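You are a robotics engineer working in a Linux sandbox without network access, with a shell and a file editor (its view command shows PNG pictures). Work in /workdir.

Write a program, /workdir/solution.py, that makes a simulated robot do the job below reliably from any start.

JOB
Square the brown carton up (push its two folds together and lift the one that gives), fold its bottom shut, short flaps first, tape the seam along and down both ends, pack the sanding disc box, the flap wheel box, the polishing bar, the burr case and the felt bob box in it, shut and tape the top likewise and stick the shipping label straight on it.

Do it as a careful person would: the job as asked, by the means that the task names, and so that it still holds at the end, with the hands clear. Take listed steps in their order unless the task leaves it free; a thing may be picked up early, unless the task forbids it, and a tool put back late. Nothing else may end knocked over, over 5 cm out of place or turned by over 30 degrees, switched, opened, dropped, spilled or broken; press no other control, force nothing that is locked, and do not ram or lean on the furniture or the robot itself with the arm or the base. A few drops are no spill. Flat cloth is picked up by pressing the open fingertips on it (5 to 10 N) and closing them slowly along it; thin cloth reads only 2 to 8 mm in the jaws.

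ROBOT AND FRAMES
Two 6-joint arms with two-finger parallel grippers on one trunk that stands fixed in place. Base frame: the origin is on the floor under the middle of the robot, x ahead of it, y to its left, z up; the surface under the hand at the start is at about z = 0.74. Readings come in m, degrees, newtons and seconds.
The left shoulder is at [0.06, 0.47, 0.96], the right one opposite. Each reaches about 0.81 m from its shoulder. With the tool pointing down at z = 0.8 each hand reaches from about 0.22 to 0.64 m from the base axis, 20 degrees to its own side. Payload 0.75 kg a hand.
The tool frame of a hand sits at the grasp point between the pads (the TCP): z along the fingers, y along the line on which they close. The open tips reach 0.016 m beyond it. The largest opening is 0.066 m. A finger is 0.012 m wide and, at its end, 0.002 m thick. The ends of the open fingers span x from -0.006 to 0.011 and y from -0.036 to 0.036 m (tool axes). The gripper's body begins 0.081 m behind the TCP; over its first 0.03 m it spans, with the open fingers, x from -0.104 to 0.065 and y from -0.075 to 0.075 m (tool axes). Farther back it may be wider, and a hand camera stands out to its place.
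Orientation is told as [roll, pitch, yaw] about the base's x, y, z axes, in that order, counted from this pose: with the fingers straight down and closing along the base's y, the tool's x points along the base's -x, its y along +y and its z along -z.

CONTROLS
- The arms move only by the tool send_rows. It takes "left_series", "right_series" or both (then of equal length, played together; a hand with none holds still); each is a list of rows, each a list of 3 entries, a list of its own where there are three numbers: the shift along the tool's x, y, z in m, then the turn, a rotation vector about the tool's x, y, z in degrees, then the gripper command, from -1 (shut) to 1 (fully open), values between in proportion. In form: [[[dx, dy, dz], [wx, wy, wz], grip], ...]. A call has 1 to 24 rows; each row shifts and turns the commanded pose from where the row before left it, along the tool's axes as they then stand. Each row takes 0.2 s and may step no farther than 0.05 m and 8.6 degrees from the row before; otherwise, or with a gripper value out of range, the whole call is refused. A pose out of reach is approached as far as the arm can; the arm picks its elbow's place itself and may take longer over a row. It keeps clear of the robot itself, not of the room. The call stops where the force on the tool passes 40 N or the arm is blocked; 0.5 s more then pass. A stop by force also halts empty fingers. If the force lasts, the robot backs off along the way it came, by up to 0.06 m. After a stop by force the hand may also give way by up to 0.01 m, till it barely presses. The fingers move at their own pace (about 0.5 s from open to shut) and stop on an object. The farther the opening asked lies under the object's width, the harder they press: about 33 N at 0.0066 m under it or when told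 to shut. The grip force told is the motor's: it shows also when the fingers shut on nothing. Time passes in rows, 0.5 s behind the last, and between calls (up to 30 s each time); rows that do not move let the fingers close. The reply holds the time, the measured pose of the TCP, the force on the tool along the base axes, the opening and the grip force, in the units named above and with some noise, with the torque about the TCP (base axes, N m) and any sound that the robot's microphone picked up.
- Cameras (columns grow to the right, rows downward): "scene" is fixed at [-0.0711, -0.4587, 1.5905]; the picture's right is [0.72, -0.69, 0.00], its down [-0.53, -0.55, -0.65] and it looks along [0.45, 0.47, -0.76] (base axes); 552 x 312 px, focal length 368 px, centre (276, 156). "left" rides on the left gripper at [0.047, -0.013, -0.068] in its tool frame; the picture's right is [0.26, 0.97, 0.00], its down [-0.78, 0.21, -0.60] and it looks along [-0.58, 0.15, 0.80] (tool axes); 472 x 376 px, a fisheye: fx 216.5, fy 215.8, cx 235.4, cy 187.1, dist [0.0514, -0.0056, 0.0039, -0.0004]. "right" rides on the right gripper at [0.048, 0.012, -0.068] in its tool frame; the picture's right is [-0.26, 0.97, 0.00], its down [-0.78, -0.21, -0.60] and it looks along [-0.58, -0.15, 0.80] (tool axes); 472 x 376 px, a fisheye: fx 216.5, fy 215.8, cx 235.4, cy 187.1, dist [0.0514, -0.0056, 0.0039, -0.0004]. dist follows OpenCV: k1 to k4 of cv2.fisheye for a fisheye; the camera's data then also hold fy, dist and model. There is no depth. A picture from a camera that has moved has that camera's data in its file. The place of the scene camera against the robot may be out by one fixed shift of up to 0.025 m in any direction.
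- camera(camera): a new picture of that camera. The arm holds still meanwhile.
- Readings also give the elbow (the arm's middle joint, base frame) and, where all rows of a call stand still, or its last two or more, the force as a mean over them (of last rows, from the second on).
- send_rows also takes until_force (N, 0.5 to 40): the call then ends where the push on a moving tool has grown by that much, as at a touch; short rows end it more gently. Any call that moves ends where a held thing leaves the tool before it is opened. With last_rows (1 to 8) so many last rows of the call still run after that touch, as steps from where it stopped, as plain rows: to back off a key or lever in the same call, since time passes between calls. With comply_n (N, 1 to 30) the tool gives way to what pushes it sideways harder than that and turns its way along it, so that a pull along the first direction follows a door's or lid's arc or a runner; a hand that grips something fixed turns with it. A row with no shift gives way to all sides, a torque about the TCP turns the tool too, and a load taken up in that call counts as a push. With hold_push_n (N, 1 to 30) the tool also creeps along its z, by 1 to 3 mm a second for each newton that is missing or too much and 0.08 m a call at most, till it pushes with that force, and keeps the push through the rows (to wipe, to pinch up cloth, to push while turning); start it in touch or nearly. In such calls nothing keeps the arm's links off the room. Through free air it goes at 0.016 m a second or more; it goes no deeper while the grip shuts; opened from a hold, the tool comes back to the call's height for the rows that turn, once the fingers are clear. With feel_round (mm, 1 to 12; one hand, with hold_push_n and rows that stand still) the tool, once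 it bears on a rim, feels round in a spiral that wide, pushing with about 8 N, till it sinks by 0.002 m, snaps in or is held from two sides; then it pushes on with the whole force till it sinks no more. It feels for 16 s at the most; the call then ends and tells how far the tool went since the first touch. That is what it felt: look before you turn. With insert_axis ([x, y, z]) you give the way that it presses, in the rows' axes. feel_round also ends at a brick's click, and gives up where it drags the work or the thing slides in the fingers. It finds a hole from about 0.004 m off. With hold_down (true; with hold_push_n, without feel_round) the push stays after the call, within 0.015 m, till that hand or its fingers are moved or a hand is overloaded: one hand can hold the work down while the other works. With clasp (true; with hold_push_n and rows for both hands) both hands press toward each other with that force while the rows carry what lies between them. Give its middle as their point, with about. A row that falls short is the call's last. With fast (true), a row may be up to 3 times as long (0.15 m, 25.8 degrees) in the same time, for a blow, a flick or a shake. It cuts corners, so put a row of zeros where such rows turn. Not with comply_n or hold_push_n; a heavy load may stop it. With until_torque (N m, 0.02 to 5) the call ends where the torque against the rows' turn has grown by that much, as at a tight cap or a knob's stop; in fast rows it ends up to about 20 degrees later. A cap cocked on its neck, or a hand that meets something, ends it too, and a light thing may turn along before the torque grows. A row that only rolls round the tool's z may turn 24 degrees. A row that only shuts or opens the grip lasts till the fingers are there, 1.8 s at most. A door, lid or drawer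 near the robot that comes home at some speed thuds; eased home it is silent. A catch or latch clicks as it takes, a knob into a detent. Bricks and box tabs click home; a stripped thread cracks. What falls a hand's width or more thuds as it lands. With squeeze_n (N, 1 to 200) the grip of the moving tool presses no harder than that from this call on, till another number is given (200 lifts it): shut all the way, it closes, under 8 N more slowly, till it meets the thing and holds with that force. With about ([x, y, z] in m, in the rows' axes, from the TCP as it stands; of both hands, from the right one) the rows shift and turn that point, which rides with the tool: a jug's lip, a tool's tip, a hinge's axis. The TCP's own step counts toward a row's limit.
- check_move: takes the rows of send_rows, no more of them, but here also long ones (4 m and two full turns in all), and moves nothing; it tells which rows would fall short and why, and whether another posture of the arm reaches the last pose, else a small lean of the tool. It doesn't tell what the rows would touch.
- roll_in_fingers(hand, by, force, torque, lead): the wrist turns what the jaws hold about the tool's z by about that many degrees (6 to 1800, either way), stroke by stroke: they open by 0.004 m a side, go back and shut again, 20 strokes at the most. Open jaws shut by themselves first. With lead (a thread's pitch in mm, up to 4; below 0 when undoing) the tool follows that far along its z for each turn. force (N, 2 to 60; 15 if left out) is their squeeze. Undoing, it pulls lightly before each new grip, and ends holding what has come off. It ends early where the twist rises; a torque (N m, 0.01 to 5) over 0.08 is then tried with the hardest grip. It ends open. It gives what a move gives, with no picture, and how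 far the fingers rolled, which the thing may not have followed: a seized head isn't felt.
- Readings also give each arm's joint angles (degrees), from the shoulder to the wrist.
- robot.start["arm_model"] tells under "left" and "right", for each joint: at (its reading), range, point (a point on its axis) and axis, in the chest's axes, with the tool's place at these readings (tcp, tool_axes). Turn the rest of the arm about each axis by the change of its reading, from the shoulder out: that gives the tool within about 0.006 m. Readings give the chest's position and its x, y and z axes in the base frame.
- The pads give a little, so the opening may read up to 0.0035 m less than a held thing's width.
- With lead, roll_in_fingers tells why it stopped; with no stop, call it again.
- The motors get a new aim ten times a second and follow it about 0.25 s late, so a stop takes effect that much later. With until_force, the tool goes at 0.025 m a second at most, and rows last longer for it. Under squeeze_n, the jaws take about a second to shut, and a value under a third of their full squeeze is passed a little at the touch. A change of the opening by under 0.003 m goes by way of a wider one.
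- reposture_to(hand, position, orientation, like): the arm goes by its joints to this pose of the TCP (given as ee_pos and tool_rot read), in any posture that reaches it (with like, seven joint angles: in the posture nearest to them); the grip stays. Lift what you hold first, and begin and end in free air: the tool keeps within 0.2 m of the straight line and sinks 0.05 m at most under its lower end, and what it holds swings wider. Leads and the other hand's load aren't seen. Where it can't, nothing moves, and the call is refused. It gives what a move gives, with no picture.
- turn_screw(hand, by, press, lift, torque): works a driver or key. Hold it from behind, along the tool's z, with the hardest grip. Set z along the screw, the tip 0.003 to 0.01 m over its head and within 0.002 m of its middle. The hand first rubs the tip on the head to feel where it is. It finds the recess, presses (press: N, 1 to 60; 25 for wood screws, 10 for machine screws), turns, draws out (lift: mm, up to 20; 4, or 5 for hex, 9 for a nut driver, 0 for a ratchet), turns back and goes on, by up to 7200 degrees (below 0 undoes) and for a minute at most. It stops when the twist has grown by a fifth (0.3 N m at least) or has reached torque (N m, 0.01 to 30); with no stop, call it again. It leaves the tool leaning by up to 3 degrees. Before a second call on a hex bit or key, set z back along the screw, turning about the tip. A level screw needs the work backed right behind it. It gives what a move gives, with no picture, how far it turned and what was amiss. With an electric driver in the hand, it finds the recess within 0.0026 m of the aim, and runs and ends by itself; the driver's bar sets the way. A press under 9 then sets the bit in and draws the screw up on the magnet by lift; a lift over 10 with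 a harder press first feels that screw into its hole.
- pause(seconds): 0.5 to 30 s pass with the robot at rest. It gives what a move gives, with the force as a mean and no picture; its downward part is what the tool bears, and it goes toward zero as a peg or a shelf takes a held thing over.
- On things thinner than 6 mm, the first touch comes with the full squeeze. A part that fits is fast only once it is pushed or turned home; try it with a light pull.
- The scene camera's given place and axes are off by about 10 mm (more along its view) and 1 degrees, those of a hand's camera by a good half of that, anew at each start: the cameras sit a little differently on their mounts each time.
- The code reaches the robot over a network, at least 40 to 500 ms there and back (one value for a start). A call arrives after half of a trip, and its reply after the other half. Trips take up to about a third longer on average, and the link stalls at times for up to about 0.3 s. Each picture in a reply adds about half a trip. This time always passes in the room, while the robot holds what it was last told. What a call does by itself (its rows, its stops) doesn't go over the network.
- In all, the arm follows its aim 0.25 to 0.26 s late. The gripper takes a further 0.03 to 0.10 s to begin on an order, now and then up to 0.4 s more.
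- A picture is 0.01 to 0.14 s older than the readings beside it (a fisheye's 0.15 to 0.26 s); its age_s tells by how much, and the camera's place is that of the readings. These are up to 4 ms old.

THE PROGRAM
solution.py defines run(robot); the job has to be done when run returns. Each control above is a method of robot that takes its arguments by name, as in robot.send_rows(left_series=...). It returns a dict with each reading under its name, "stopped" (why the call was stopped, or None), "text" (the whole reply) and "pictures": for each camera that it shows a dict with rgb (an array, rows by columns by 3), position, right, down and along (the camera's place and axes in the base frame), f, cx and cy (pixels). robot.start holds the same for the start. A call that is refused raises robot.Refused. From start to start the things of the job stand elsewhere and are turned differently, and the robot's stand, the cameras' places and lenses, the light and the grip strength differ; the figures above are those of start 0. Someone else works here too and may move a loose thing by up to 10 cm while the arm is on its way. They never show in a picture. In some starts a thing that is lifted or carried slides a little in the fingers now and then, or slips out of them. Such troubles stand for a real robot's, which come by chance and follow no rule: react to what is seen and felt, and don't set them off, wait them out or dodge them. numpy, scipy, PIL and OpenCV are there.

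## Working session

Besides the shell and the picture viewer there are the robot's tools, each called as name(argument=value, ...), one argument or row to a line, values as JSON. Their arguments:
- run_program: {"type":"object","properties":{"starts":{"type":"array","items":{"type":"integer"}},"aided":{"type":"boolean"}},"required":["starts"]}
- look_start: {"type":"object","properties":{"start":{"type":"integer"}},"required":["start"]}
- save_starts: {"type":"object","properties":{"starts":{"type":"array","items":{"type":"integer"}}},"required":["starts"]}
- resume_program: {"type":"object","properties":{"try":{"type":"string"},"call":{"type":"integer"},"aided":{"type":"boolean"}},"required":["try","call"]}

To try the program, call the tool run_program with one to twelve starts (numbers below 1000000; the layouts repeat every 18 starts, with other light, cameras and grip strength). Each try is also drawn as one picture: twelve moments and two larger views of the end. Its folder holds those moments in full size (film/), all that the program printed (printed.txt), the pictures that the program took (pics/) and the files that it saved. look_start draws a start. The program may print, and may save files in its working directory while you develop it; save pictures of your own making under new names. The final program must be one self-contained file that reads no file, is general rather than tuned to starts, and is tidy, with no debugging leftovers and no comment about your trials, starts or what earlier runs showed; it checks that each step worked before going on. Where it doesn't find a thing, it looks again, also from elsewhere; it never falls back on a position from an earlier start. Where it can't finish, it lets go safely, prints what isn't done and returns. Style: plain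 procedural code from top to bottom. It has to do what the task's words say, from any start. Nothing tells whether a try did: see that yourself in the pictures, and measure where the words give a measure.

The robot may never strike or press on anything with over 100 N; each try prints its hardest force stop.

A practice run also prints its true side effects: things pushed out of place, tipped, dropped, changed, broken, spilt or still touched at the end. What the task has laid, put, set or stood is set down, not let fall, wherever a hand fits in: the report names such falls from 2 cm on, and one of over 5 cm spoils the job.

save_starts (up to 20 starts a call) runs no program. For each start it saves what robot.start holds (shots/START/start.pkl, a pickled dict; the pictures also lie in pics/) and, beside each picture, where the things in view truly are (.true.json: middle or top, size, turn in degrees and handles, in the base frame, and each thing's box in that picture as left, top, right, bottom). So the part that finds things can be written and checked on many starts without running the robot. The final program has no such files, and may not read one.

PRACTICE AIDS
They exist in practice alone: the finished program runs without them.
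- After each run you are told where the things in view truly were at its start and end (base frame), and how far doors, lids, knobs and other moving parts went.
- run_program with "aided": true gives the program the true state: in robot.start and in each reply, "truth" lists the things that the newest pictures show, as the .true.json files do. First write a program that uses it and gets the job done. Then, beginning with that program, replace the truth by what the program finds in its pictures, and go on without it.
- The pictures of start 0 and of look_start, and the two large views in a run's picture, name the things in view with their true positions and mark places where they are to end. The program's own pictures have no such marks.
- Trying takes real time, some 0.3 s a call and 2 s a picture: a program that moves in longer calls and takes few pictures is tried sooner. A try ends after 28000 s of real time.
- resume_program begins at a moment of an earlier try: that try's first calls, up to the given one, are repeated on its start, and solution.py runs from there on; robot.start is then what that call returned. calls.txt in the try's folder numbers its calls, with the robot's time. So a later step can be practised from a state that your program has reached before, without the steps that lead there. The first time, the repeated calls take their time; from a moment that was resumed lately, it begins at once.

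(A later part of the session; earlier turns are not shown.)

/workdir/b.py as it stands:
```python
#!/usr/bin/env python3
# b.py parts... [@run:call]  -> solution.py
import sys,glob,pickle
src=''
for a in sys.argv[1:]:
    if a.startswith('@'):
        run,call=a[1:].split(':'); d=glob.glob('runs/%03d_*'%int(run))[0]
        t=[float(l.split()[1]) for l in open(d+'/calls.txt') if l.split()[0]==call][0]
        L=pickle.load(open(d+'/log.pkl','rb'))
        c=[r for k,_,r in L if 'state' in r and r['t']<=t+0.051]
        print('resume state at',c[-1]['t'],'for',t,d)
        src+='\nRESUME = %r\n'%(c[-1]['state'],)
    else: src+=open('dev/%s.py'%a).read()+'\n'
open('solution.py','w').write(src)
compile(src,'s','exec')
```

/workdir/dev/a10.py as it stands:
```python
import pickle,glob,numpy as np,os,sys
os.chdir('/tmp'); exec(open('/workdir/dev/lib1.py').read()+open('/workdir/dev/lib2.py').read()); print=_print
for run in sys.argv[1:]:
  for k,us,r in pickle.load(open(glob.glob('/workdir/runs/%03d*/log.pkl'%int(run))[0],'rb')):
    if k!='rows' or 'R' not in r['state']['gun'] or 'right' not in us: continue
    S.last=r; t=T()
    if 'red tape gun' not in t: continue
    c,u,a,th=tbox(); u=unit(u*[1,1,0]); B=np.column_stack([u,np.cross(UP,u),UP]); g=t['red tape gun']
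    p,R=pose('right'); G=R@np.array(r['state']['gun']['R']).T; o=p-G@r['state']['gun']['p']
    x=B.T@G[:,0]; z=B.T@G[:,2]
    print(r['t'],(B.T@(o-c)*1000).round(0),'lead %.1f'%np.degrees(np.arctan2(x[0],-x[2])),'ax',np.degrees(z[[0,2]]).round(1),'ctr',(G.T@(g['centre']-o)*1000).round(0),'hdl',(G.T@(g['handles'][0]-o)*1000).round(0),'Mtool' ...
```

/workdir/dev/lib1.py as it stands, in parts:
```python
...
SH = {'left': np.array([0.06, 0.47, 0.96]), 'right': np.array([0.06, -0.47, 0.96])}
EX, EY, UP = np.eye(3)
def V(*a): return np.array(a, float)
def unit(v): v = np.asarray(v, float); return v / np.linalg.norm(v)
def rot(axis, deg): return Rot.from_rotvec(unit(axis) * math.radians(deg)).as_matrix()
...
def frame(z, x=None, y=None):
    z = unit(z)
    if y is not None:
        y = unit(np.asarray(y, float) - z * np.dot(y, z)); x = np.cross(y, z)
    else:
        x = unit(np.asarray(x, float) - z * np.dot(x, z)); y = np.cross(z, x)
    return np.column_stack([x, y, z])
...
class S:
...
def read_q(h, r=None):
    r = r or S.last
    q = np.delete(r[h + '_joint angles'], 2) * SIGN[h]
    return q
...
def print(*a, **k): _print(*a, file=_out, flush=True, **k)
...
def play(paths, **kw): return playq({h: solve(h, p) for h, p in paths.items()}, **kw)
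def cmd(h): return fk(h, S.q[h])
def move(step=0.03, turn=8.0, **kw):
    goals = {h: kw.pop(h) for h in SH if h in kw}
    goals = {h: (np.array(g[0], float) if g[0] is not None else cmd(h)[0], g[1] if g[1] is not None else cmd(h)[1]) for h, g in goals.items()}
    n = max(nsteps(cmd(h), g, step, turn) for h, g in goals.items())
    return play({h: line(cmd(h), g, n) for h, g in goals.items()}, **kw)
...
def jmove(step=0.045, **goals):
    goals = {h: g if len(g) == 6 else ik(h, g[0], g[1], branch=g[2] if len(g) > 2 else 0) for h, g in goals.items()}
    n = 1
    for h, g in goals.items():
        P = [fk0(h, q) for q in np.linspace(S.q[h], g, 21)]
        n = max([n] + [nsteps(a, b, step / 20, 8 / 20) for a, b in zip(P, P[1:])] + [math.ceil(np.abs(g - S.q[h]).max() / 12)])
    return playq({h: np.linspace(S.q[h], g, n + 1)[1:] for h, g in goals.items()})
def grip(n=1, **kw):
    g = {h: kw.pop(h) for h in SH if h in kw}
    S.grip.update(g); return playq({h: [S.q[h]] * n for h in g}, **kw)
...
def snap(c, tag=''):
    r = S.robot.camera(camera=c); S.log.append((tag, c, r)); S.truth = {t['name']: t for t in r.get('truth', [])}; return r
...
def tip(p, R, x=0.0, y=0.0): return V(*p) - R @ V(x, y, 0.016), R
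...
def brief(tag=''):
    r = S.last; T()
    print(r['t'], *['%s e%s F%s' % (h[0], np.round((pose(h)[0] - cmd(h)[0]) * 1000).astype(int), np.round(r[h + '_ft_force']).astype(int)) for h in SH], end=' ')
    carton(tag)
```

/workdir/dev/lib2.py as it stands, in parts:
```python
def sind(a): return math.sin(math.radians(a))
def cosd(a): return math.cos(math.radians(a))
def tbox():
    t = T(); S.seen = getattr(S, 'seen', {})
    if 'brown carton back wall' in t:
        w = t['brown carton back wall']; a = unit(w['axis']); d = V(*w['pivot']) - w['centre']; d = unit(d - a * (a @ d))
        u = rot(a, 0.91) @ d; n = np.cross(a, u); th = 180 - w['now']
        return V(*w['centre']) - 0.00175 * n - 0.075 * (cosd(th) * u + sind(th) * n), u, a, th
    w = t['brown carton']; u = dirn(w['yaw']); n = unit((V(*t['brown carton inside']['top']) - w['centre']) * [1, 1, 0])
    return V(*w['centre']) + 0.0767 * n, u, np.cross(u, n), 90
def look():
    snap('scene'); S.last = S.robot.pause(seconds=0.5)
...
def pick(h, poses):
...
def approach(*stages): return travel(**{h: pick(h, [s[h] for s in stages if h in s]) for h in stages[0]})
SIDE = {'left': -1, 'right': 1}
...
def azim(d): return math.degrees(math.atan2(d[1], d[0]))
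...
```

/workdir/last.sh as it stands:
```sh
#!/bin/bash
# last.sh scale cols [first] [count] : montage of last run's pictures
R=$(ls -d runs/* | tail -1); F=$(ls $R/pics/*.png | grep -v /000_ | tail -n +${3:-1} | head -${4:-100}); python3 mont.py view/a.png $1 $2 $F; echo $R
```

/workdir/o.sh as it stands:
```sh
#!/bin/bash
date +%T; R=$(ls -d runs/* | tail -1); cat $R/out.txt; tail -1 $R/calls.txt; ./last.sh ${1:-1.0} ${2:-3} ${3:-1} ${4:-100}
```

```bash
cd /workdir
cat dev/vis0.py dev/a2.py dev/a3.py dev/a4.py; cat dev/e2.py | head -60
```

```text
import sys; sys.path.insert(0,'/workdir/dev')
from lib0 import *
def cam_of(pic):
    R=np.column_stack([pic['right'],pic['down'],pic['along']]); u,_,vt=np.linalg.svd(R)
    return np.array(pic['position']),u@vt
def proj(pic,P,cam=None):
    c,R=cam if cam is not None else cam_of(pic)
    X=(np.asarray(P,float)-c)@R
    if 'dist' not in pic: return np.stack([X[...,0]/X[...,2]*pic['f']+pic['cx'],X[...,1]/X[...,2]*pic['f']+pic['cy']],-1)
    r=np.hypot(X[...,0],X[...,1])+1e-12; t=np.arctan2(r,X[...,2]); k=pic['dist']
    d=t*(1+k[0]*t**2+k[1]*t**4+k[2]*t**6+k[3]*t**8)/r
    return np.stack([X[...,0]*d*pic['f']+pic['cx'],X[...,1]*d*pic['fy']+pic['cy']],-1)
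def rays(pic,uv,cam=None):
    c,R=cam if cam is not None else cam_of(pic)
    uv=np.asarray(uv,float)
    x=(uv[...,0]-pic['cx'])/pic['f']; y=(uv[...,1]-pic['cy'])/pic.get('fy',pic['f'])
    if 'dist' not in pic:
        d=np.stack([x,y,np.ones_like(x)],-1); d/=np.linalg.norm(d,axis=-1,keepdims=True); return d@R.T
    td=np.hypot(x,y)+1e-12; t=td.copy(); k=pic['dist']
    for _ in range(12): t=td/(1+k[0]*t**2+k[1]*t**4+k[2]*t**6+k[3]*t**8)
    return np.stack([x/td*np.sin(t),y/td*np.sin(t),np.cos(t)],-1)@R.T
def seg(a,b,n=30): return np.linspace(a,b,n)
from vis0 import *
from scipy.ndimage import map_coordinates, gaussian_filter
from scipy.optimize import least_squares
import re
L=pickle.load(open('/workdir/runs/004_start13/log.pkl','rb'))
Q=[eval(l.split(' q ')[1]) for l in open('/workdir/runs/004_start13/printed.txt') if ' q ' in l]
FF=[eval(l.split(' F ')[1].split(' w ')[0]) for l in open('/workdir/runs/004_start13/printed.txt') if ' q ' in l]
st=pickle.load(open('/workdir/shots/13/start.pkl','rb'))
mount={}
for h in SH:
    p=V(*st['arm_model'][h]['tcp'])+V(*st['chest position']); R=np.array(st['arm_model'][h]['tool_axes']).T
    c,C=cam_of(st['pictures'][h]); mount[h]=(R.T@(c-p),R.T@C); print(mount[h])
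def model(g):
    # g: half widths, ends
    wb,wl,yr,yl,yrf,ylf=g
    E=[]
    cx=0.345
    for s in(-1,1):
        E.append((V(cx+s*wb,-0.1,0.752),V(cx+s*wb,0.1,0.752),V(s,0,0),'e'))
        E.append((V(cx+s*wl,0.12,0.752),V(cx+s*wl,0.25,0.748),V(s,0,0),'e'))
        E.append((V(cx+s*0.055,yrf,0.752),V(cx+s*0.115,yrf,0.752),V(0,-1,0),'e'))
        E.append((V(cx+s*0.055,ylf,0.7475),V(cx+s*0.115,ylf,0.7475),V(0,1,0),'e'))
        E.append((V(cx+s*0.055,0.11,0.752),V(cx+s*0.115,0.11,0.752),V(0,1,0),'l'))
    E.append((V(cx-0.04,yr,0.752),V(cx+0.04,yr,0.752),V(0,-1,0),'e'))
    E.append((V(cx-0.04,yl,0.7475),V(cx+0.04,yl,0.7475),V(0,1,0),'e'))
    P=[];N=[];K=[];T=[]
    for a,b,n,k in E:
        m=int(np.linalg.norm(a-b)/0.00501)
        P+=list(seg(a,b,m));N+=[n]*m;K+=[k]*m;T+=[unit(b-a)]*m
    return np.array(P),np.array(N),np.array(K),np.array(T)
def sil(P,N,K,c):
    P=P.copy(); near=(((c-P)*N).sum(1)>0)&(K=='e'); P[near,2]=0.745; return P
def apply(cam,x): return cam[0]+x[:3],Rot.from_rotvec(x[3:]).as_matrix()@cam[1]
def match(pic,cam,g,rad):
    im=pic['rgb'].astype(float); lum=im.sum(2); ch=gaussian_filter((im[...,0]-im[...,2]),0.7)
    P,N,K,T=model(g); P=sil(P,N,K,cam[0]); u=proj(pic,P,cam); t=proj(pic,P+T*1e-3,cam)-u; n=np.stack([-t[:,1],t[:,0]],1); n/=np.linalg.norm(n,axis=1,keepdims=True)
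    n*=np.sign(((proj(pic,P+N*1e-3,cam)-u)*n).sum(1))[:,None]
    s=np.arange(-rad-4,rad+4.01,0.25); pts=u[:,None]+n[:,None]*s[None,:,None]
    c=map_coordinates(ch,[pts[...,1],pts[...,0]],order=1); l=map_coordinates(lum,[pts[...,1],pts[...,0]],order=1)
    k=16; mid=slice(k,-k)
    e=(c[:,k-4:-k-4]-c[:,k+4:-k+4])*((c[:,:-2*k]>25)&(c[:,2*k:]<-8))
    ln=(np.minimum(l[:,:-2*k],l[:,2*k:])-(l[:,mid]+l[:,k-4:-k-4]+l[:,k+4:-k+4])/3)*((c[:,:-2*k]>25)&(c[:,2*k:]>25))/3
    sc=np.where((K=='e')[:,None],e,ln); j=sc.argmax(1); good=sc.max(1)>12
    return good,u+n*s[mid][j][:,None],n
g=V(0.1235,0.12,-0.11,0.26,-0.107,0.257)
res=[]
for (tag,h,r),q,F in zip(L,Q,FF):
    if tag!='cal': continue
    pic=r['pictures'][h]; cam0=cam_of(pic); x=np.zeros(6)
    for rad in [32,20,10,5,3]:
        good,m,n=match(pic,apply(cam0,x),g,rad); P,N,K,T=model(g); P=sil(P,N,K,cam0[0])
        f=lambda x: np.r_[((proj(pic,P,apply(cam0,x))-m)*n).sum(1)[good],x[:3]*20]
        o=least_squares(f,x,loss='soft_l1',f_scale=0.5); x=o.x
    res.append(dict(h=h,pic=pic,cam0=cam0,x=x,good=good,m=m,n=n,q=q,F=F))
def tot(y):
    g=y[:6]; P,N,K,T=model(g); out=[]
    for i,d in enumerate(res):
        out.append(((proj(d['pic'],sil(P,N,K,d['cam0'][0]),apply(d['cam0'],y[6+6*i:12+6*i]))-d['m'])*d['n']).sum(1)[d['good']])
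    return np.concatenate(out+[[(g[3]-g[2]-0.37)*1e5]])
o=least_squares(tot,np.concatenate([g]+[d['x'] for d in res]),loss='soft_l1',f_scale=0.5,max_nfev=6,x_scale=0.01)
print(o.x[:6],np.std(o.fun))
out=[]
for i,d in enumerate(res):
    h=d['h']; c,C=apply(d['cam0'],o.x[6+6*i:12+6*i]); R=C@mount[h][1].T; p=c-R@mount[h][0]
    R0=d['cam0'][1]@mount[h][1].T; p0=d['cam0'][0]-R0@mount[h][0]
    print(h,d['good'].sum(),'dp',np.round((p-p0)*1000,1),'rotW',np.round(Rot.from_matrix(R@R0.T).as_rotvec(degrees=True),1),'rotT',np.round(Rot.from_matrix(R0.T@R).as_rotvec(degrees=True),1),d['q'])
    out.append(dict(h=h,p0=p0,R0=R0,p=p,R=R,q=d['q'],F=d['F']))
pickle.dump(out,open('cal13.pkl','wb'))
from vis0 import *
D=pickle.load(open('cal13.pkl','rb'))
def skew(v): return np.array([[0,-v[2],v[1]],[v[2],0,-v[0]],[-v[1],v[0],0]])
def chain(h,q):
    s=-1 if h=='left' else 1
    q=[q[0],q[1],q[3],q[4],q[5],q[6]]
    A=rot(UP,s*q[0]); y=A[:,1]; e=SH[h]+A@rot([0,1,0],q[1]+11.23)@UP*0.3059; F=A@rot([0,1,0],q[1]+q[2]); w=e+F[:,2]*0.3
    G=F@rot(UP,s*q[3]); H=G@rot([0,1,0],q[4]); R=H@rot(UP,s*q[5])
    return [(SH[h],UP),(SH[h],y),(e,y),(w,F[:,2]),(w,G[:,1]),(w,H[:,2])],w+R[:,2]*0.1997,R,e,w
for h in SH:
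    DD=[d for d in D if d['h']==h]
    def cols(d):
        J,p,R,e,w=chain(h,d['q']); C={}
        Jc=np.array([np.r_[np.cross(a,p-o),a] for o,a in J]).T
        C['joint']=Jc
        C['jrot']=Jc*V(0,0,0,1,1,1)[:,None]
        C['jpos']=(Jc*V(1,1,1,0,0,0)[:,None])[:,:5]
        C['mount']=np.block([[R,-skew(p-(p+R@CAMP[h]))@R],[np.zeros((3,3)),R]])
        C['base']=np.eye(6)[:,:3]
        C['baser']=np.vstack([-skew(p-SH[h]),np.eye(3)])[:,:2]
        masses=[((SH[h]+e)/2,0.8,1),((e+w)/2,0.7,2),(w+R[:,2]*0.08,0.8,5)]
        tau=np.array([sum(np.dot(np.cross(c-o,V(0,0,-9.8*m)),a) for c,m,k in masses if k>=i) for i,(o,a) in enumerate(J)])
        C['sag']=(Jc*tau)[:,1:5]
        C['sagr']=C['sag']*V(0,0,0,1,1,1)[:,None];C['sagp']=C['sag']*V(1,1,1,0,0,0)[:,None]
        C['play']=(Jc*np.tanh(tau/0.05))[:,3:5]
        return C,p
    print(h,'fk err',np.round([np.linalg.norm(cols(d)[1]-d['p0'])*1000 for d in DD],1))
    for use in [['jrot','jpos','mount'],['jrot','jpos','mount','base'],['jrot','jpos','mount','sagr','sagp'],['jrot','jpos','mount','sag'],['jrot','base','mount']]:
        A=np.vstack([np.hstack([cols(d)[0][k] for k in use]) for d in DD]); b=np.concatenate([np.r_[d['p']-d['p0'],Rot.from_matrix(d['R']@d['R0'].T).as_rotvec()] for d in DD])
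        W=np.tile([1,1,1,.2,.2,.2],len(DD))
        x=np.linalg.lstsq(A*W[:,None],b*W,rcond=None)[0]; r=(b-A@x).reshape(-1,6)
        print(use,'rms mm',np.round(r[:,:3].std(0)*1000,2),'deg',np.round(np.degrees(r[:,3:].std(0)),2))
        i=0
        for k in use:
            n=cols(DD[0])[0][k].shape[1]; v=x[i:i+n]; i+=n
            print('     ',k,np.round(v*1000,1) if k=='base' else (np.round(np.r_[v[:3]*1000,np.degrees(v[3:])],2) if k=='mount' else np.round(np.degrees(v),2)),end='')
        print()
from vis0 import *
L=pickle.load(open('/workdir/runs/004_start13/log.pkl','rb'))
st=pickle.load(open('/workdir/shots/13/start.pkl','rb'))
T={}
for _,_,r in L:
    for t in r['truth']: T[t['name']]=t
for n,t in T.items():
    if 'carton' not in n or 'right' in n: print(t)
mount={}
for h in SH:
    p=V(*st['arm_model'][h]['tcp'])+V(*st['chest position']); R=np.array(st['arm_model'][h]['tool_axes']).T
    c,C=cam_of(st['pictures'][h]); mount[h]=(R.T@(c-p),R.T@C)
def fk(h,q):
    A=rot(UP,q[0]); e=SH[h]+A@rot([0,1,0],q[1]+11.23)@UP*0.3059; F=A@rot([0,1,0],q[1]+q[2]); w=e+F[:,2]*0.3
    R=F@rot(UP,q[3])@rot([0,1,0],q[4])@rot(UP,q[5]); return w+R[:,2]*0.1997,R
CAL={'left':(V(-0.34,-0.4,-0.11,-1.32,1.37,-4.6),V(-6.93,-5.43,0.98)/1e3,V(-0.22,-0.01,0),V(8.6,1.8,-0.3)/1e3),'right':(V(-0.65,-0.56,-0.67,3.13,-0.32,-2.3),V(-14.24,-3.63,2.58)/1e3,V(-0.26,-0.65,0),V(-2.1,-5.5,-7.7)/1e3)}
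CAL['left'][1][:]+=np.cross(np.radians([0,0,2.29]),CAMP['left']);CAL['right'][1][:]+=np.cross(np.radians([0,0,1.15]),CAMP['right'])
def truecam(h,pic):
    c,C=cam_of(pic); R=C@mount[h][1].T; p=c-R@mount[h][0]; q=ik(h,p,R)*(V(-1,1,1,-1,1,-1) if h=='left' else 1)
    dq,mp,mr,b=CAL[h]; p,R=fk(h,q+dq)
    return p+b+R@(mount[h][0]+mp),R@Rot.from_rotvec(mr,degrees=True).as_matrix()@mount[h][1]
if __name__=='__main__':
  print(CAL)
  ims=[]
  for i in [0,1,3,5]:
    pic=L[i][2]['pictures']['right']; cam=truecam('right',pic)
    X,Y=np.meshgrid(np.arange(-0.05,0.17,0.0003),np.arange(0.08,-0.08,-0.0003))
    u=proj(pic,np.stack([X+0.363,Y-0.215,X*0+0.794],-1),cam).astype(np.float32)
    im=cv2.remap(pic['rgb'][:,:,::-1],u[...,0],u[...,1],cv2.INTER_CUBIC)
    im=(255*(im/255.)**0.7).astype(np.uint8)
    for x in np.arange(-0.04,0.17,0.02):
        k=int(round((x+0.05)/0.0003)); im[::3,k]=(0,255,0); cv2.putText(im,'%d'%round(x*1000),(k+2,12),0,0.4,(0,255,255))
    for y in np.arange(-0.06,0.07,0.02):
        k=int(round((0.08-y)/0.0003)); im[k,::3]=(0,255,0); cv2.putText(im,'%d'%round(y*1000),(2,k-2),0,0.4,(0,255,255))
    ims.append(im)
  cv2.imwrite('/workdir/view/a.png',np.vstack([np.hstack(ims[:2]),np.hstack(ims[2:])]))
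def ok(h, p, R):
    q = ik(h, p, R)
    return q is not None and q[2] > 28 and q[1] < 66 and 12 < q[4] < 120 and abs(q[5]) < 165 and abs(q[3]) < 160 and q[2] < 165
def safe(h, p, R):
    return all(ok(h, *g) for g in line(S.cmd[h], (p, R), 20))
def view(h, target, R, off, lift=True):
    p = V(*target) - R @ V(*off)
    if not ok(h, p, R): print('skip', target); return
    hi = S.cmd[h][0].copy(); hi[2] = max(hi[2], 0.9)
    move(**{h: (hi, None)}, step=0.045)
    hi = p.copy(); hi[2] = max(hi[2], 0.9)
    if not safe(h, hi, R): print('unsafe', target); return
    move(**{h: (hi, R)}, step=0.045)
    move(**{h: (p, R)}); show(h); snap(h, 'view')
def run(robot):
    init(robot)
    move(left=([0.3, 0.5, 1.05], DOWN), right=([0.35, -0.3, 1.0], DOWN))
    head = [0.5, -0.235, 0.795]
    for yaw, tilt, off in [(0, 25, (-0.01, 0, 0.03)), (60, 25, (-0.01, 0, 0.03)), (120, 0, (-0.02, 0, 0.03)), (-60, 0, (-0.02, 0, 0.03)), (-90, 0, (-0.04, 0, 0.0)), (-120, 25, (-0.01, 0, 0.03)), (-120, 0, (-0.04, 0, -0.02))]:
        view('right', head, rot(UP, yaw) @ rot([0, 1, 0], tilt) @ DOWN, off)
    move(right=(S.cmd['right'][0] + V(0, 0, 0.15), None))
    move(right=([0.35, -0.3, 1.0], DOWN))
    lab = [0.44, 0.395, 0.815]
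    for yaw, tilt, off in [(0, 25, (-0.02, 0, 0.04)), (0, -20, (-0.02, 0, 0.035)), (-80, 0, (-0.08, 0, 0.0))]:
        view('left', lab, rot(UP, yaw) @ rot([0, 1, 0], tilt) @ DOWN, off)
    move(left=(S.cmd['left'][0] + V(0, 0, 0.15), None))
    move(left=([0.3, 0.5, 1.05], DOWN))
    rng = np.random.default_rng(0)
    for h, s in (('right', 1), ('left', -1)):
        move(**{h: ([0.3, -s * 0.15, 1.0], rot(UP, s * 40) @ DOWN)})
        n = 0
        while n < 24:
            z = unit(V(rng.uniform(-0.3, 1.0), s * rng.uniform(-0.2, 1.3), -1))
            R = frame(z, x=rot(UP, s * 50 + rng.uniform(-130, 130)) @ V(-1, 0, 0))
            d = R @ V(-0.4, 0, 0.9)
            if d[2] > -0.6: continue
            p = V(0.345, 0.075, 0.75) - d * rng.uniform(0.2, 0.33) - R @ CAMP[h]
            if p[2] < 0.85 or not safe(h, p, R): continue
            move(**{h: (p, R)}, step=0.045); show(h); snap(h, 'cal'); n += 1
        move(**{h: ([0.3, -s * 0.15, 1.0], rot(UP, s * 40) @ DOWN)})
        move(**{h: ([0.3, -s * 0.5, 1.05], DOWN)})
    dump()
```

```bash
cd /workdir && python3 dev/map.py; ls view; sed -n 1,40p dev/map.py | cut -c1-160
```

```text
a.png
scenes0.png
scenes1.png
import json,pickle,numpy as np,cv2,sys
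sys.path.insert(0,'dev')
ims=[]
S=400
for s in range(18):
    st=pickle.load(open(f'shots/{s}/start.pkl','rb'))
    c=st['pictures']['scene']
    ys=0.7-np.arange(500)/S; xs=0.95-np.arange(330)/S
    X,Y=np.meshgrid(xs,ys,indexing='ij')
    P=np.stack([X,Y,X*0+0.74],-1)-np.array(c['position'])
    d=P@np.array(c['along'])
    u=c['cx']+c['f']*(P@np.array(c['right']))/d; v=c['cy']+c['f']*(P@np.array(c['down']))/d
    im=cv2.remap(np.ascontiguousarray(c['rgb'][...,::-1]),u.astype('f4'),v.astype('f4'),cv2.INTER_LINEAR)
    T={}
    for k in('scene','left','right'):
        try:
            for t in json.load(open(f'shots/{s}/pics/000_{k}.true.json'))['things']: T[t['name']]=t
        except Exception: pass
    px=lambda p:(int((0.7-p[1])*S),int((0.95-p[0])*S))
    for n,t in T.items():
        if 'size' in t and 'centre' in t:
            a=np.radians(t['yaw']);ex=np.array([np.cos(a),np.sin(a)]);ey=np.array([-ex[1],ex[0]]);c0=np.array(t['centre'][:2]);sx,sy=t['size'][:2]
            if n=='brown carton': c0=c0+ex*0.075;sx,sy=0.37,0.248
            cv2.polylines(im,[np.array([px(c0+ex*i*sx/2+ey*j*sy/2) for i,j in((1,1),(1,-1),(-1,-1),(-1,1))])],True,(0,255,255),1)
    for x in(0.2,0.4,0.6,0.8):
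        for y in(-0.4,-0.2,0,0.2,0.4,0.6): cv2.drawMarker(im,px((x,y)),(255,255,255) if (x,y)!=(0.4,0) else (0,0,255),0,6)
    cv2.circle(im,px((0.06,-0.47)),int(0.57*S),(255,0,255),1)
    cv2.putText(im,str(s),(4,16),0,0.6,(0,255,0),2)
    ims.append(im)
cv2.imwrite('view/a.png',np.vstack([np.hstack(ims[i:i+3]) for i in range(0,18,3)]))
```

View /workdir/view/a.png

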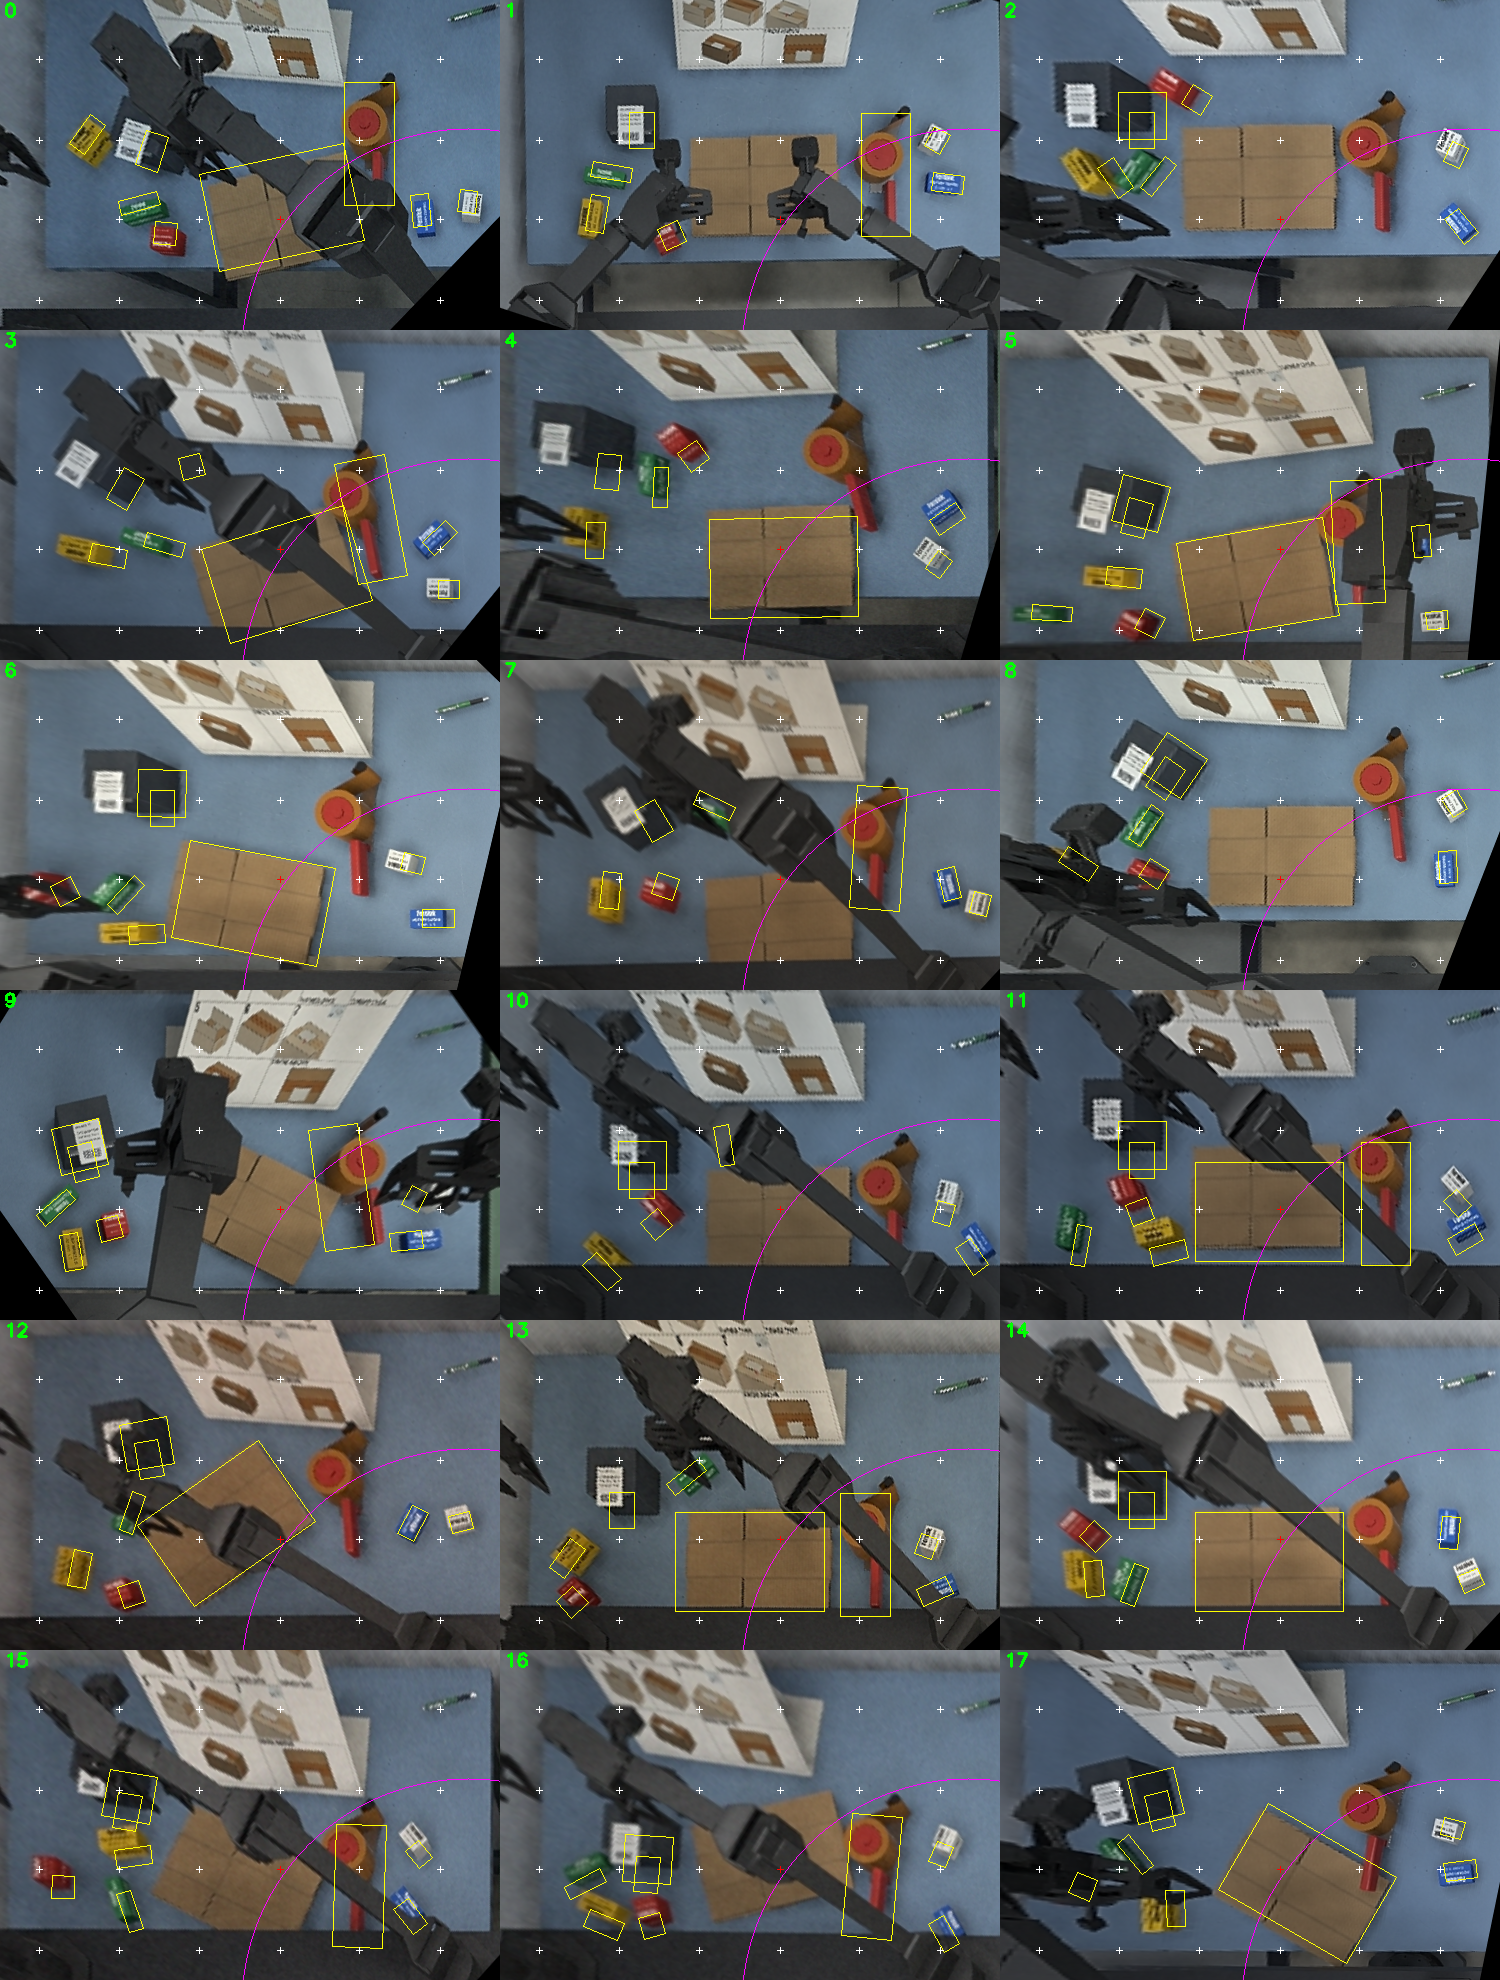

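```bash
cd /workdir && cat > dev/e18.py <<'EOF'
def main():
    look(); c, u, a, th = tbox(); u = unit(u * [1, 1, 0]); v = np.cross(UP, u); print(c, azim(u))
    def flap(s, b, r, off=0.0025): return c + UP * (0.0485 + r * cosd(b) + off * sind(b)) + s * v * (0.075 - r * sind(b) + off * cosd(b))
    def wedge(z): return tip(c + 0.027 * v + 0.004 * u + UP * z, frame(-UP, x=-v), 0.0025)
    def near(b): return tip(flap(-1, b, 0.058), frame((v * cosd(35) - u * sind(35)) * cosd(40) - UP * sind(40), x=-UP), -0.0035 if b < 40 else 0.0085)
    def far(b): return tip(flap(1, b, 0.056), rot(u, b / 6 - 25) @ frame(u * cosd(40) - UP * sind(40), x=-UP), 0.0085)
    def more(tag): brief(tag); print('     ', *[(S.u[h] - read_q(h)).round(1) for h in SH])
    move(**{h: (cmd(h)[0] + s * u * 0.07 + UP * 0.03, None) for h, s in SIDE.items()})
    S.grip.update(left=1, right=-1); S.box = c, np.column_stack([u, v, UP]), V(0.114, 0.079, 0.124)
    approach(dict(left=wedge(0.14), right=near(-25)), dict(left=wedge(0.035), right=near(90)))
    move(left=wedge(0.065), step=0.02); more(65)
    for z in (0.055, 0.045, 0.036): move(left=wedge(z), step=0.005); more(z)
    snap('right'); snap('left')
    for bs in [range(-20, 1, 5), range(5, 16, 5), range(20, 31, 5), range(35, 46, 5), range(50, 66, 5), range(70, 91, 5)]:
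        play({'right': [near(b) for b in bs]}, push={'right': 2 * (v * cosd(bs[-1]) - UP * sind(bs[-1]))}); more(bs[-1])
    move(right=near(90), push={'right': -6 * UP}); snap('scene')
    move(left=wedge(0.14), step=0.02); more('out'); S.grip['left'] = -1
    move(left=(cmd('left')[0] - u * 0.06 + UP * 0.02, None))
    jmove(left=pick('left', [(far(-30)[0] + UP * 0.05, far(-30)[1]), far(-30), far(90)])); move(left=far(-30))
    for bs in [range(-20, 1, 5), range(5, 16, 5), range(20, 31, 5), range(35, 61, 5), range(65, 91, 5)]:
        play({'left': [far(b) for b in bs]}, push={'left': -2 * (v * cosd(bs[-1]) + UP * sind(bs[-1]))}); more(bs[-1])
    snap('scene')
EOF
./b.py lib1 lib2 e18 @17:79 && ./dry.py 17:79 | grep -v '^   '
```

```text
resume state at 182.5 for 183.8 runs/017_start13
[0.3633 0.0302 0.864 ] -91.17256527973089
Traceback (most recent call last):
  File "/workdir/solution.py", line 141, in run
  File "/workdir/solution.py", line 296, in main
  File "/workdir/solution.py", line 226, in approach
  File "/workdir/solution.py", line 179, in pick
RuntimeError: ['out of reach left [0.3927 0.0256 1.02  ]', 'out of reach left [0.3927 0.0256 1.02  ]']

 time 2.0
```

```bash
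cd /workdir && python3 - <<'EOF'
s=open('dev/e18.py').read()
s=s.replace("def wedge(z): return tip(c + 0.027 * v + 0.004 * u + UP * z,","def wedge(z, a=0.004): return tip(c + 0.027 * v + a * u + UP * z,")
s=s.replace("dict(left=wedge(0.14), right=near(-25)),","dict(left=wedge(0.09, -0.16), right=near(-25)), dict(left=wedge(0.075)),")
s=s.replace("    move(left=wedge(0.065), step=0.02)","    move(left=wedge(0.075)); move(left=wedge(0.065), step=0.02)")
s=s.replace("move(left=wedge(0.14), step=0.02); more","move(left=wedge(0.08), step=0.02); move(left=wedge(0.15, -0.1), step=0.02); more")
s=s.replace("    move(left=(cmd('left')[0] - u * 0.06 + UP * 0.02, None))\n","")
open('dev/e18.py','w').write(s)
EOF
./b.py lib1 lib2 e18 @17:79 && ./dry.py 17:79 | grep -v '^      '
```

```text
resume state at 182.5 for 183.8 runs/017_start13
[0.3633 0.0302 0.864 ] -91.17256527973089
pick left [-22.   1. 118. 125. -57. -76.] [-40.  16.  86.   1.  77. -35.] [-54.  16.  42.   1.  77. -48.] [-40.  45.  86.   1.  93. -35.]
pick right [  33.    6.  110. -128.  -49.   93.] [ 82.  18.  97. -59.  43.  85.] [ 70.  18.  94. -61.  32.  81.] [ 82.  25.  97. -59.  43.  85.]
travel 2 7 0
pick left [-46.  24.  63.   1.  92. -41.] [-31.  46.  44. -55.  83.  53.] [-39.  26.  44. -60.  48.  53.] [-31.  46.  94. -55.  83.  89.]
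 time 44.0
```

resume_program(
  try="017_start13",
  call=79,
  aided=true,
)

```text
start 13: the program ran to its end; ended at 229 s after 29 calls; force stops 0; side effects: to carton back bottom is still touched; to carton front bottom is still touched; picture: runs/039_start13/film.png
truly, at the start (base frame, m): brown carton middle [0.345, 0.15, 0.742], turned -90.0 degrees; sanding disc box middle [0.244, 0.519, 0.759], turned 133.0 degrees; brown carton inside top [0.303, 0.15, 0.818], turned -90.0 degrees; flap wheel box middle [0.354, 0.532, 0.758], turned -36.0 degrees; polishing bar middle [0.556, 0.234, 0.753], turned 130.0 degrees; burr case middle [0.271, -0.387, 0.751], turned 114.0 degrees; felt bob box middle [0.384, -0.366, 0.757], turned -19.0 degrees; shipping label middle [0.473, 0.395, 0.815], turned -90.0 degrees; brown carton back wall middle [0.345, 0.0, 0.751], turned to 178.0 degrees (shut 90.0, open 0.0); brown carton back top flap middle [0.431, 0.0, 0.751], turned to 0.0 degrees (shut 90.0, open 0.0); brown carton back bottom flap middle [0.259, 0.0, 0.751], turned to 0.0 degrees (shut 90.0, open 0.0); brown carton front top flap middle [0.431, 0.15, 0.742], turned to 0.0 degrees (shut 90.0, open 0.0); brown carton left wall middle [0.345, 0.185, 0.748], turned to 2.0 degrees (shut 90.0, open 0.0); brown carton front bottom flap middle [0.259, 0.15, 0.742], turned to 0.0 degrees (shut 90.0, open 0.0); brown carton left top flap middle [0.428, 0.185, 0.748], turned to 0.0 degrees (shut 90.0, open 0.0); red tape gun middle [0.363, -0.215, 0.769], turned 0.0 degrees
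truly, at the end (base frame, m): brown carton middle [0.251, 0.035, 0.864], turned -90.0 degrees; sanding disc box middle [0.244, 0.519, 0.759], turned 133.0 degrees; brown carton inside top [0.328, 0.036, 0.906], turned -90.0 degrees; flap wheel box middle [0.354, 0.532, 0.758], turned -36.0 degrees; burr case middle [0.271, -0.387, 0.751], turned 114.0 degrees; felt bob box middle [0.384, -0.366, 0.757], turned -19.0 degrees; shipping label middle [0.473, 0.395, 0.815], turned -90.0 degrees; brown carton back bottom flap middle [0.382, 0.032, 0.943], turned to 35.8 degrees (shut 90.0, open 0.0); brown carton front bottom flap middle [0.289, 0.035, 0.912], turned to 90.3 degrees (shut 90.0, open 0.0); brown carton right bottom flap middle [0.329, -0.04, 0.908], turned to 90.0 degrees (shut 90.0, open 0.0); brown carton left bottom flap middle [0.326, 0.107, 0.908], turned to 90.0 degrees (shut 90.0, open 0.0); brown carton back wall middle [0.405, 0.032, 0.864], turned to 91.6 degrees (shut 90.0, open 0.0); brown carton right wall middle [0.329, -0.078, 0.864], turned to 88.4 degrees (shut 90.0, open 0.0); brown carton back top flap middle [0.407, 0.032, 0.778], turned to -3.2 degrees (shut 90.0, open 0.0); brown carton front top flap middle [0.256, 0.035, 0.777], turned to 6.3 degrees (shut 90.0, open 0.0); brown carton right top flap middle [0.329, -0.078, 0.781], turned to 0.0 degrees (shut 90.0, open 0.0)
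truly, parts that move: brown carton back wall turns from 90 (shut) to 0 (open) degrees: 178 at the start, 90.4 to 178 on the way, 91.6 at the end; brown carton back top flap turns from 90 (shut) to 0 (open) degrees: 0 at the start, -3.2 to 3.9 on the way, -3.2 at the end; brown carton back bottom flap turns from 90 (shut) to 0 (open) degrees: 0 at the start, -1.2 to 35.8 on the way, 35.8 at the end; brown carton front top flap turns from 90 (shut) to 0 (open) degrees: 0 at the start, 0 to 13.2 on the way, 6.3 at the end; brown carton left wall turns from 90 (shut) to 0 (open) degrees: 2 at the start, 2 to 89.6 on the way, 89.6 at the end; brown carton front bottom flap turns from 90 (shut) to 0 (open) degrees: 0 at the start, -0.6 to 90.4 on the way, 90.3 at the end; brown carton left top flap turns from 90 (shut) to 0 (open) degrees: 0 at the start, 0 to 0 on the way, -0 at the end; brown carton left bottom flap turns from 90 (shut) to 0 (open) degrees: 81.3 at the start, 81.2 to 92 on the way, 90 at the end
```

```bash
cd /workdir && ./o.sh 1.0 2 2 4 | cut -c1-170
```

```text
00:43:48
[0.3633 0.0302 0.864 ] -91.17256527973089
195.8 l e[-1 -1 -5] F[ 7 -9  1] r e[-2  1 -2] F[ 0 -4  0] 65 lbf=81 lw=90 rbf=81 rw=90 [([0.286, 0.032, 0.864], -91.0, 90)]
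      [-0.  -2.6  1.5 -0.2 -1.  -0.1] [-0.3  0.9 -0.9  1.3  0.  -1.4]
197.2 l e[ 0  0 -3] F[  7 -10   1] r e[-2  1 -2] F[ 0 -4  0] 0.055 lbf=81 lw=90 rbf=81 rw=90 [([0.286, 0.032, 0.864], -91.0, 90)]
      [-0.  -2.5  0.6 -0.4 -0.4 -0. ] [-0.3  0.9 -0.9  1.3  0.  -1.4]
198.6 l e[ 0 -1  0] F[ 6 -8  3] r e[-2  1 -1] F[ 0 -5  1] 0.045 lbf=86 lw=90 rbf=86 rw=90 [([0.286, 0.031, 0.864], -91.0, 90)]
      [-0.  -1.7  0.5 -0.4 -0.2 -0. ] [-0.3  0.9 -0.8  1.3  0.  -1.4]
199.8 l e[ 0 -1  2] F[ 2 -2  3] r e[-2  1 -1] F[-1 -3  0] 0.036 lbf=91 lw=90 rbf=91 rw=90 [([0.286, 0.031, 0.864], -91.0, 90)]
      [-0.  -0.6  0.7 -0.4 -0.4 -0.1] [-0.3  0.9 -0.8  1.3  0.  -1.3]
202.5 l e[0 0 1] F[ 3 -3  3] r e[ 0  0 -1] F[-3 -5  0] 0 lbf=91 rbf=92 rw=90 [([0.286, 0.031, 0.864], -91.0, 90)]
      [-0.  -0.6  0.6 -0.5 -0.4 -0.1] [-0.7  1.  -1.   1.2 -0.1 -1.1]
204.0 l e[2 1 1] F[ 6 -4  2] r e[-5  3  0] F[-5 -5  0] 15 fbf=9 lbf=91 rbf=92 rw=90 [([0.288, 0.032, 0.865], -91.0, 90)]
      [-0.1 -0.6  0.6 -0.7 -0.3 -0.1] [-1.3  1.2 -0.7  0.8 -0.2 -1.1]
205.4 l e[4 2 1] F[ 7 -3  3] r e[-8  4  3] F[-7 -6  4] 30 btf=2 fbf=18 lbf=91 rbf=92 rw=89 [([0.29, 0.034, 0.864], -91.0, 90)]
      [-0.3 -0.6  0.5 -0.9 -0.2 -0.1] [-1.5  1.6 -0.6  0.7 -0.1 -1.2]
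206.9 l e[7 4 1] F[ 7 -1  2] r e[-9  4 -2] F[-8 -5  3] 45 btf=2 fbf=33 lbf=92 rbf=93 rw=89 [([0.292, 0.039, 0.867], -92.0, 91)]
      [-0.6 -0.6  0.5 -1.1 -0.1 -0.1] [-1.5  1.3 -0.6  0.5 -0.3 -0.7]
208.5 l e[7 4 1] F[ 6 -2  2] r e[-9  6  3] F[-4  4  8] 65 btf=4 fbf=51 lbf=92 rbf=92 rw=88 [([0.294, 0.041, 0.864], -93.0, 90)]
      [-0.6 -0.6  0.5 -1.1 -0.1 -0.2] [-1.4  1.9  0.   1.1  0.5 -1.3]
210.3 l e[6 4 0] F[2 2 1] r e[-6  3  1] F[-2  1  8] 90 btf=3 fbf=84 lbf=92 rbf=93 rw=89 [([0.292, 0.039, 0.864], -92.0, 90)]
      [-0.5 -0.6  0.4 -1.  -0.1 -0.2] [-0.9  1.7  0.3  0.9 -0.1 -0.8]
215.3 l e[ 0 -2  1] F[ 6 -7  1] r e[ 0 -1 -3] F[ 0  1 16] out fbf=90 ftf=3 lbf=90 rbf=90 rw=89 [([0.29, 0.039, 0.864], -92.0, 90)]
      [ 0.4 -2.3  1.  -0.1 -0.1  0.3] [-0.2  2.4  0.4  2.1  0.1 -1.1]
221.9 l e[ 2  0 -3] F[11 -5  0] r e[ 1 -2 -3] F[ 0  0 14] 0 bbf=6 fbf=90 ftf=5 lbf=90 rbf=90 rw=89 [([0.286, 0.039, 0.864], -92.0, 90)]
      [-0.5 -2.9  1.2 -0.4 -0.3  0.1] [-0.1  2.5  0.3  2.1  0.2 -1.1]
223.5 l e[ 1  1 -1] F[10 -4  1] r e[ 1 -2 -4] F[ 0  0 12] 15 bbf=8 fbf=90 ftf=13 lbf=90 rbf=90 rw=89 [([0.275, 0.039, 0.862], -92.0, 89)]
      [-0.6 -2.3  0.8 -0.5 -0.2  0.4] [-0.1  2.4  0.3  2.   0.2 -1.1]
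224.9 l e[1 2 1] F[ 9 -4  2] r e[  0  -3 -10] F[-1  0 13] 30 bbf=7 fbf=90 lbf=90 rbf=90 rw=88 [([0.258, 0.035, 0.864], -90.0, 90)]
      [-0.6 -1.7  0.6 -0.4 -0.1  0.2] [-0.1  2.   0.1  1.8  0.2 -1.2]
226.9 l e[5 2 9] F[ 8 -2  7] r e[  0  -3 -10] F[-2  0 13] 60 bbf=26 fbf=90 ftf=2 lbf=90 rbf=90 rw=88 [([0.258, 0.035, 0.864], -90.0, 90)]
      [-0.8 -0.9  1.2 -0.2 -0.4  0.7] [-0.1  2.   0.1  1.8  0.2 -1.2]
228.9 l e[ 9  3 21] F[ 6  0 10] r e[ -1  -3 -12] F[-2  0 10] 90 bbf=36 btf=-3 fbf=90 ftf=6 lbf=90 rbf=90 rw=88 [([0.251, 0.035, 0.864], -90.0, 90)]
      [-0.9  1.2  0.8  0.3  0.3  0.3] [-0.2  1.8  0.   1.6  0.2 -1.2]
108 229.2 s camera
runs/039_start13
```

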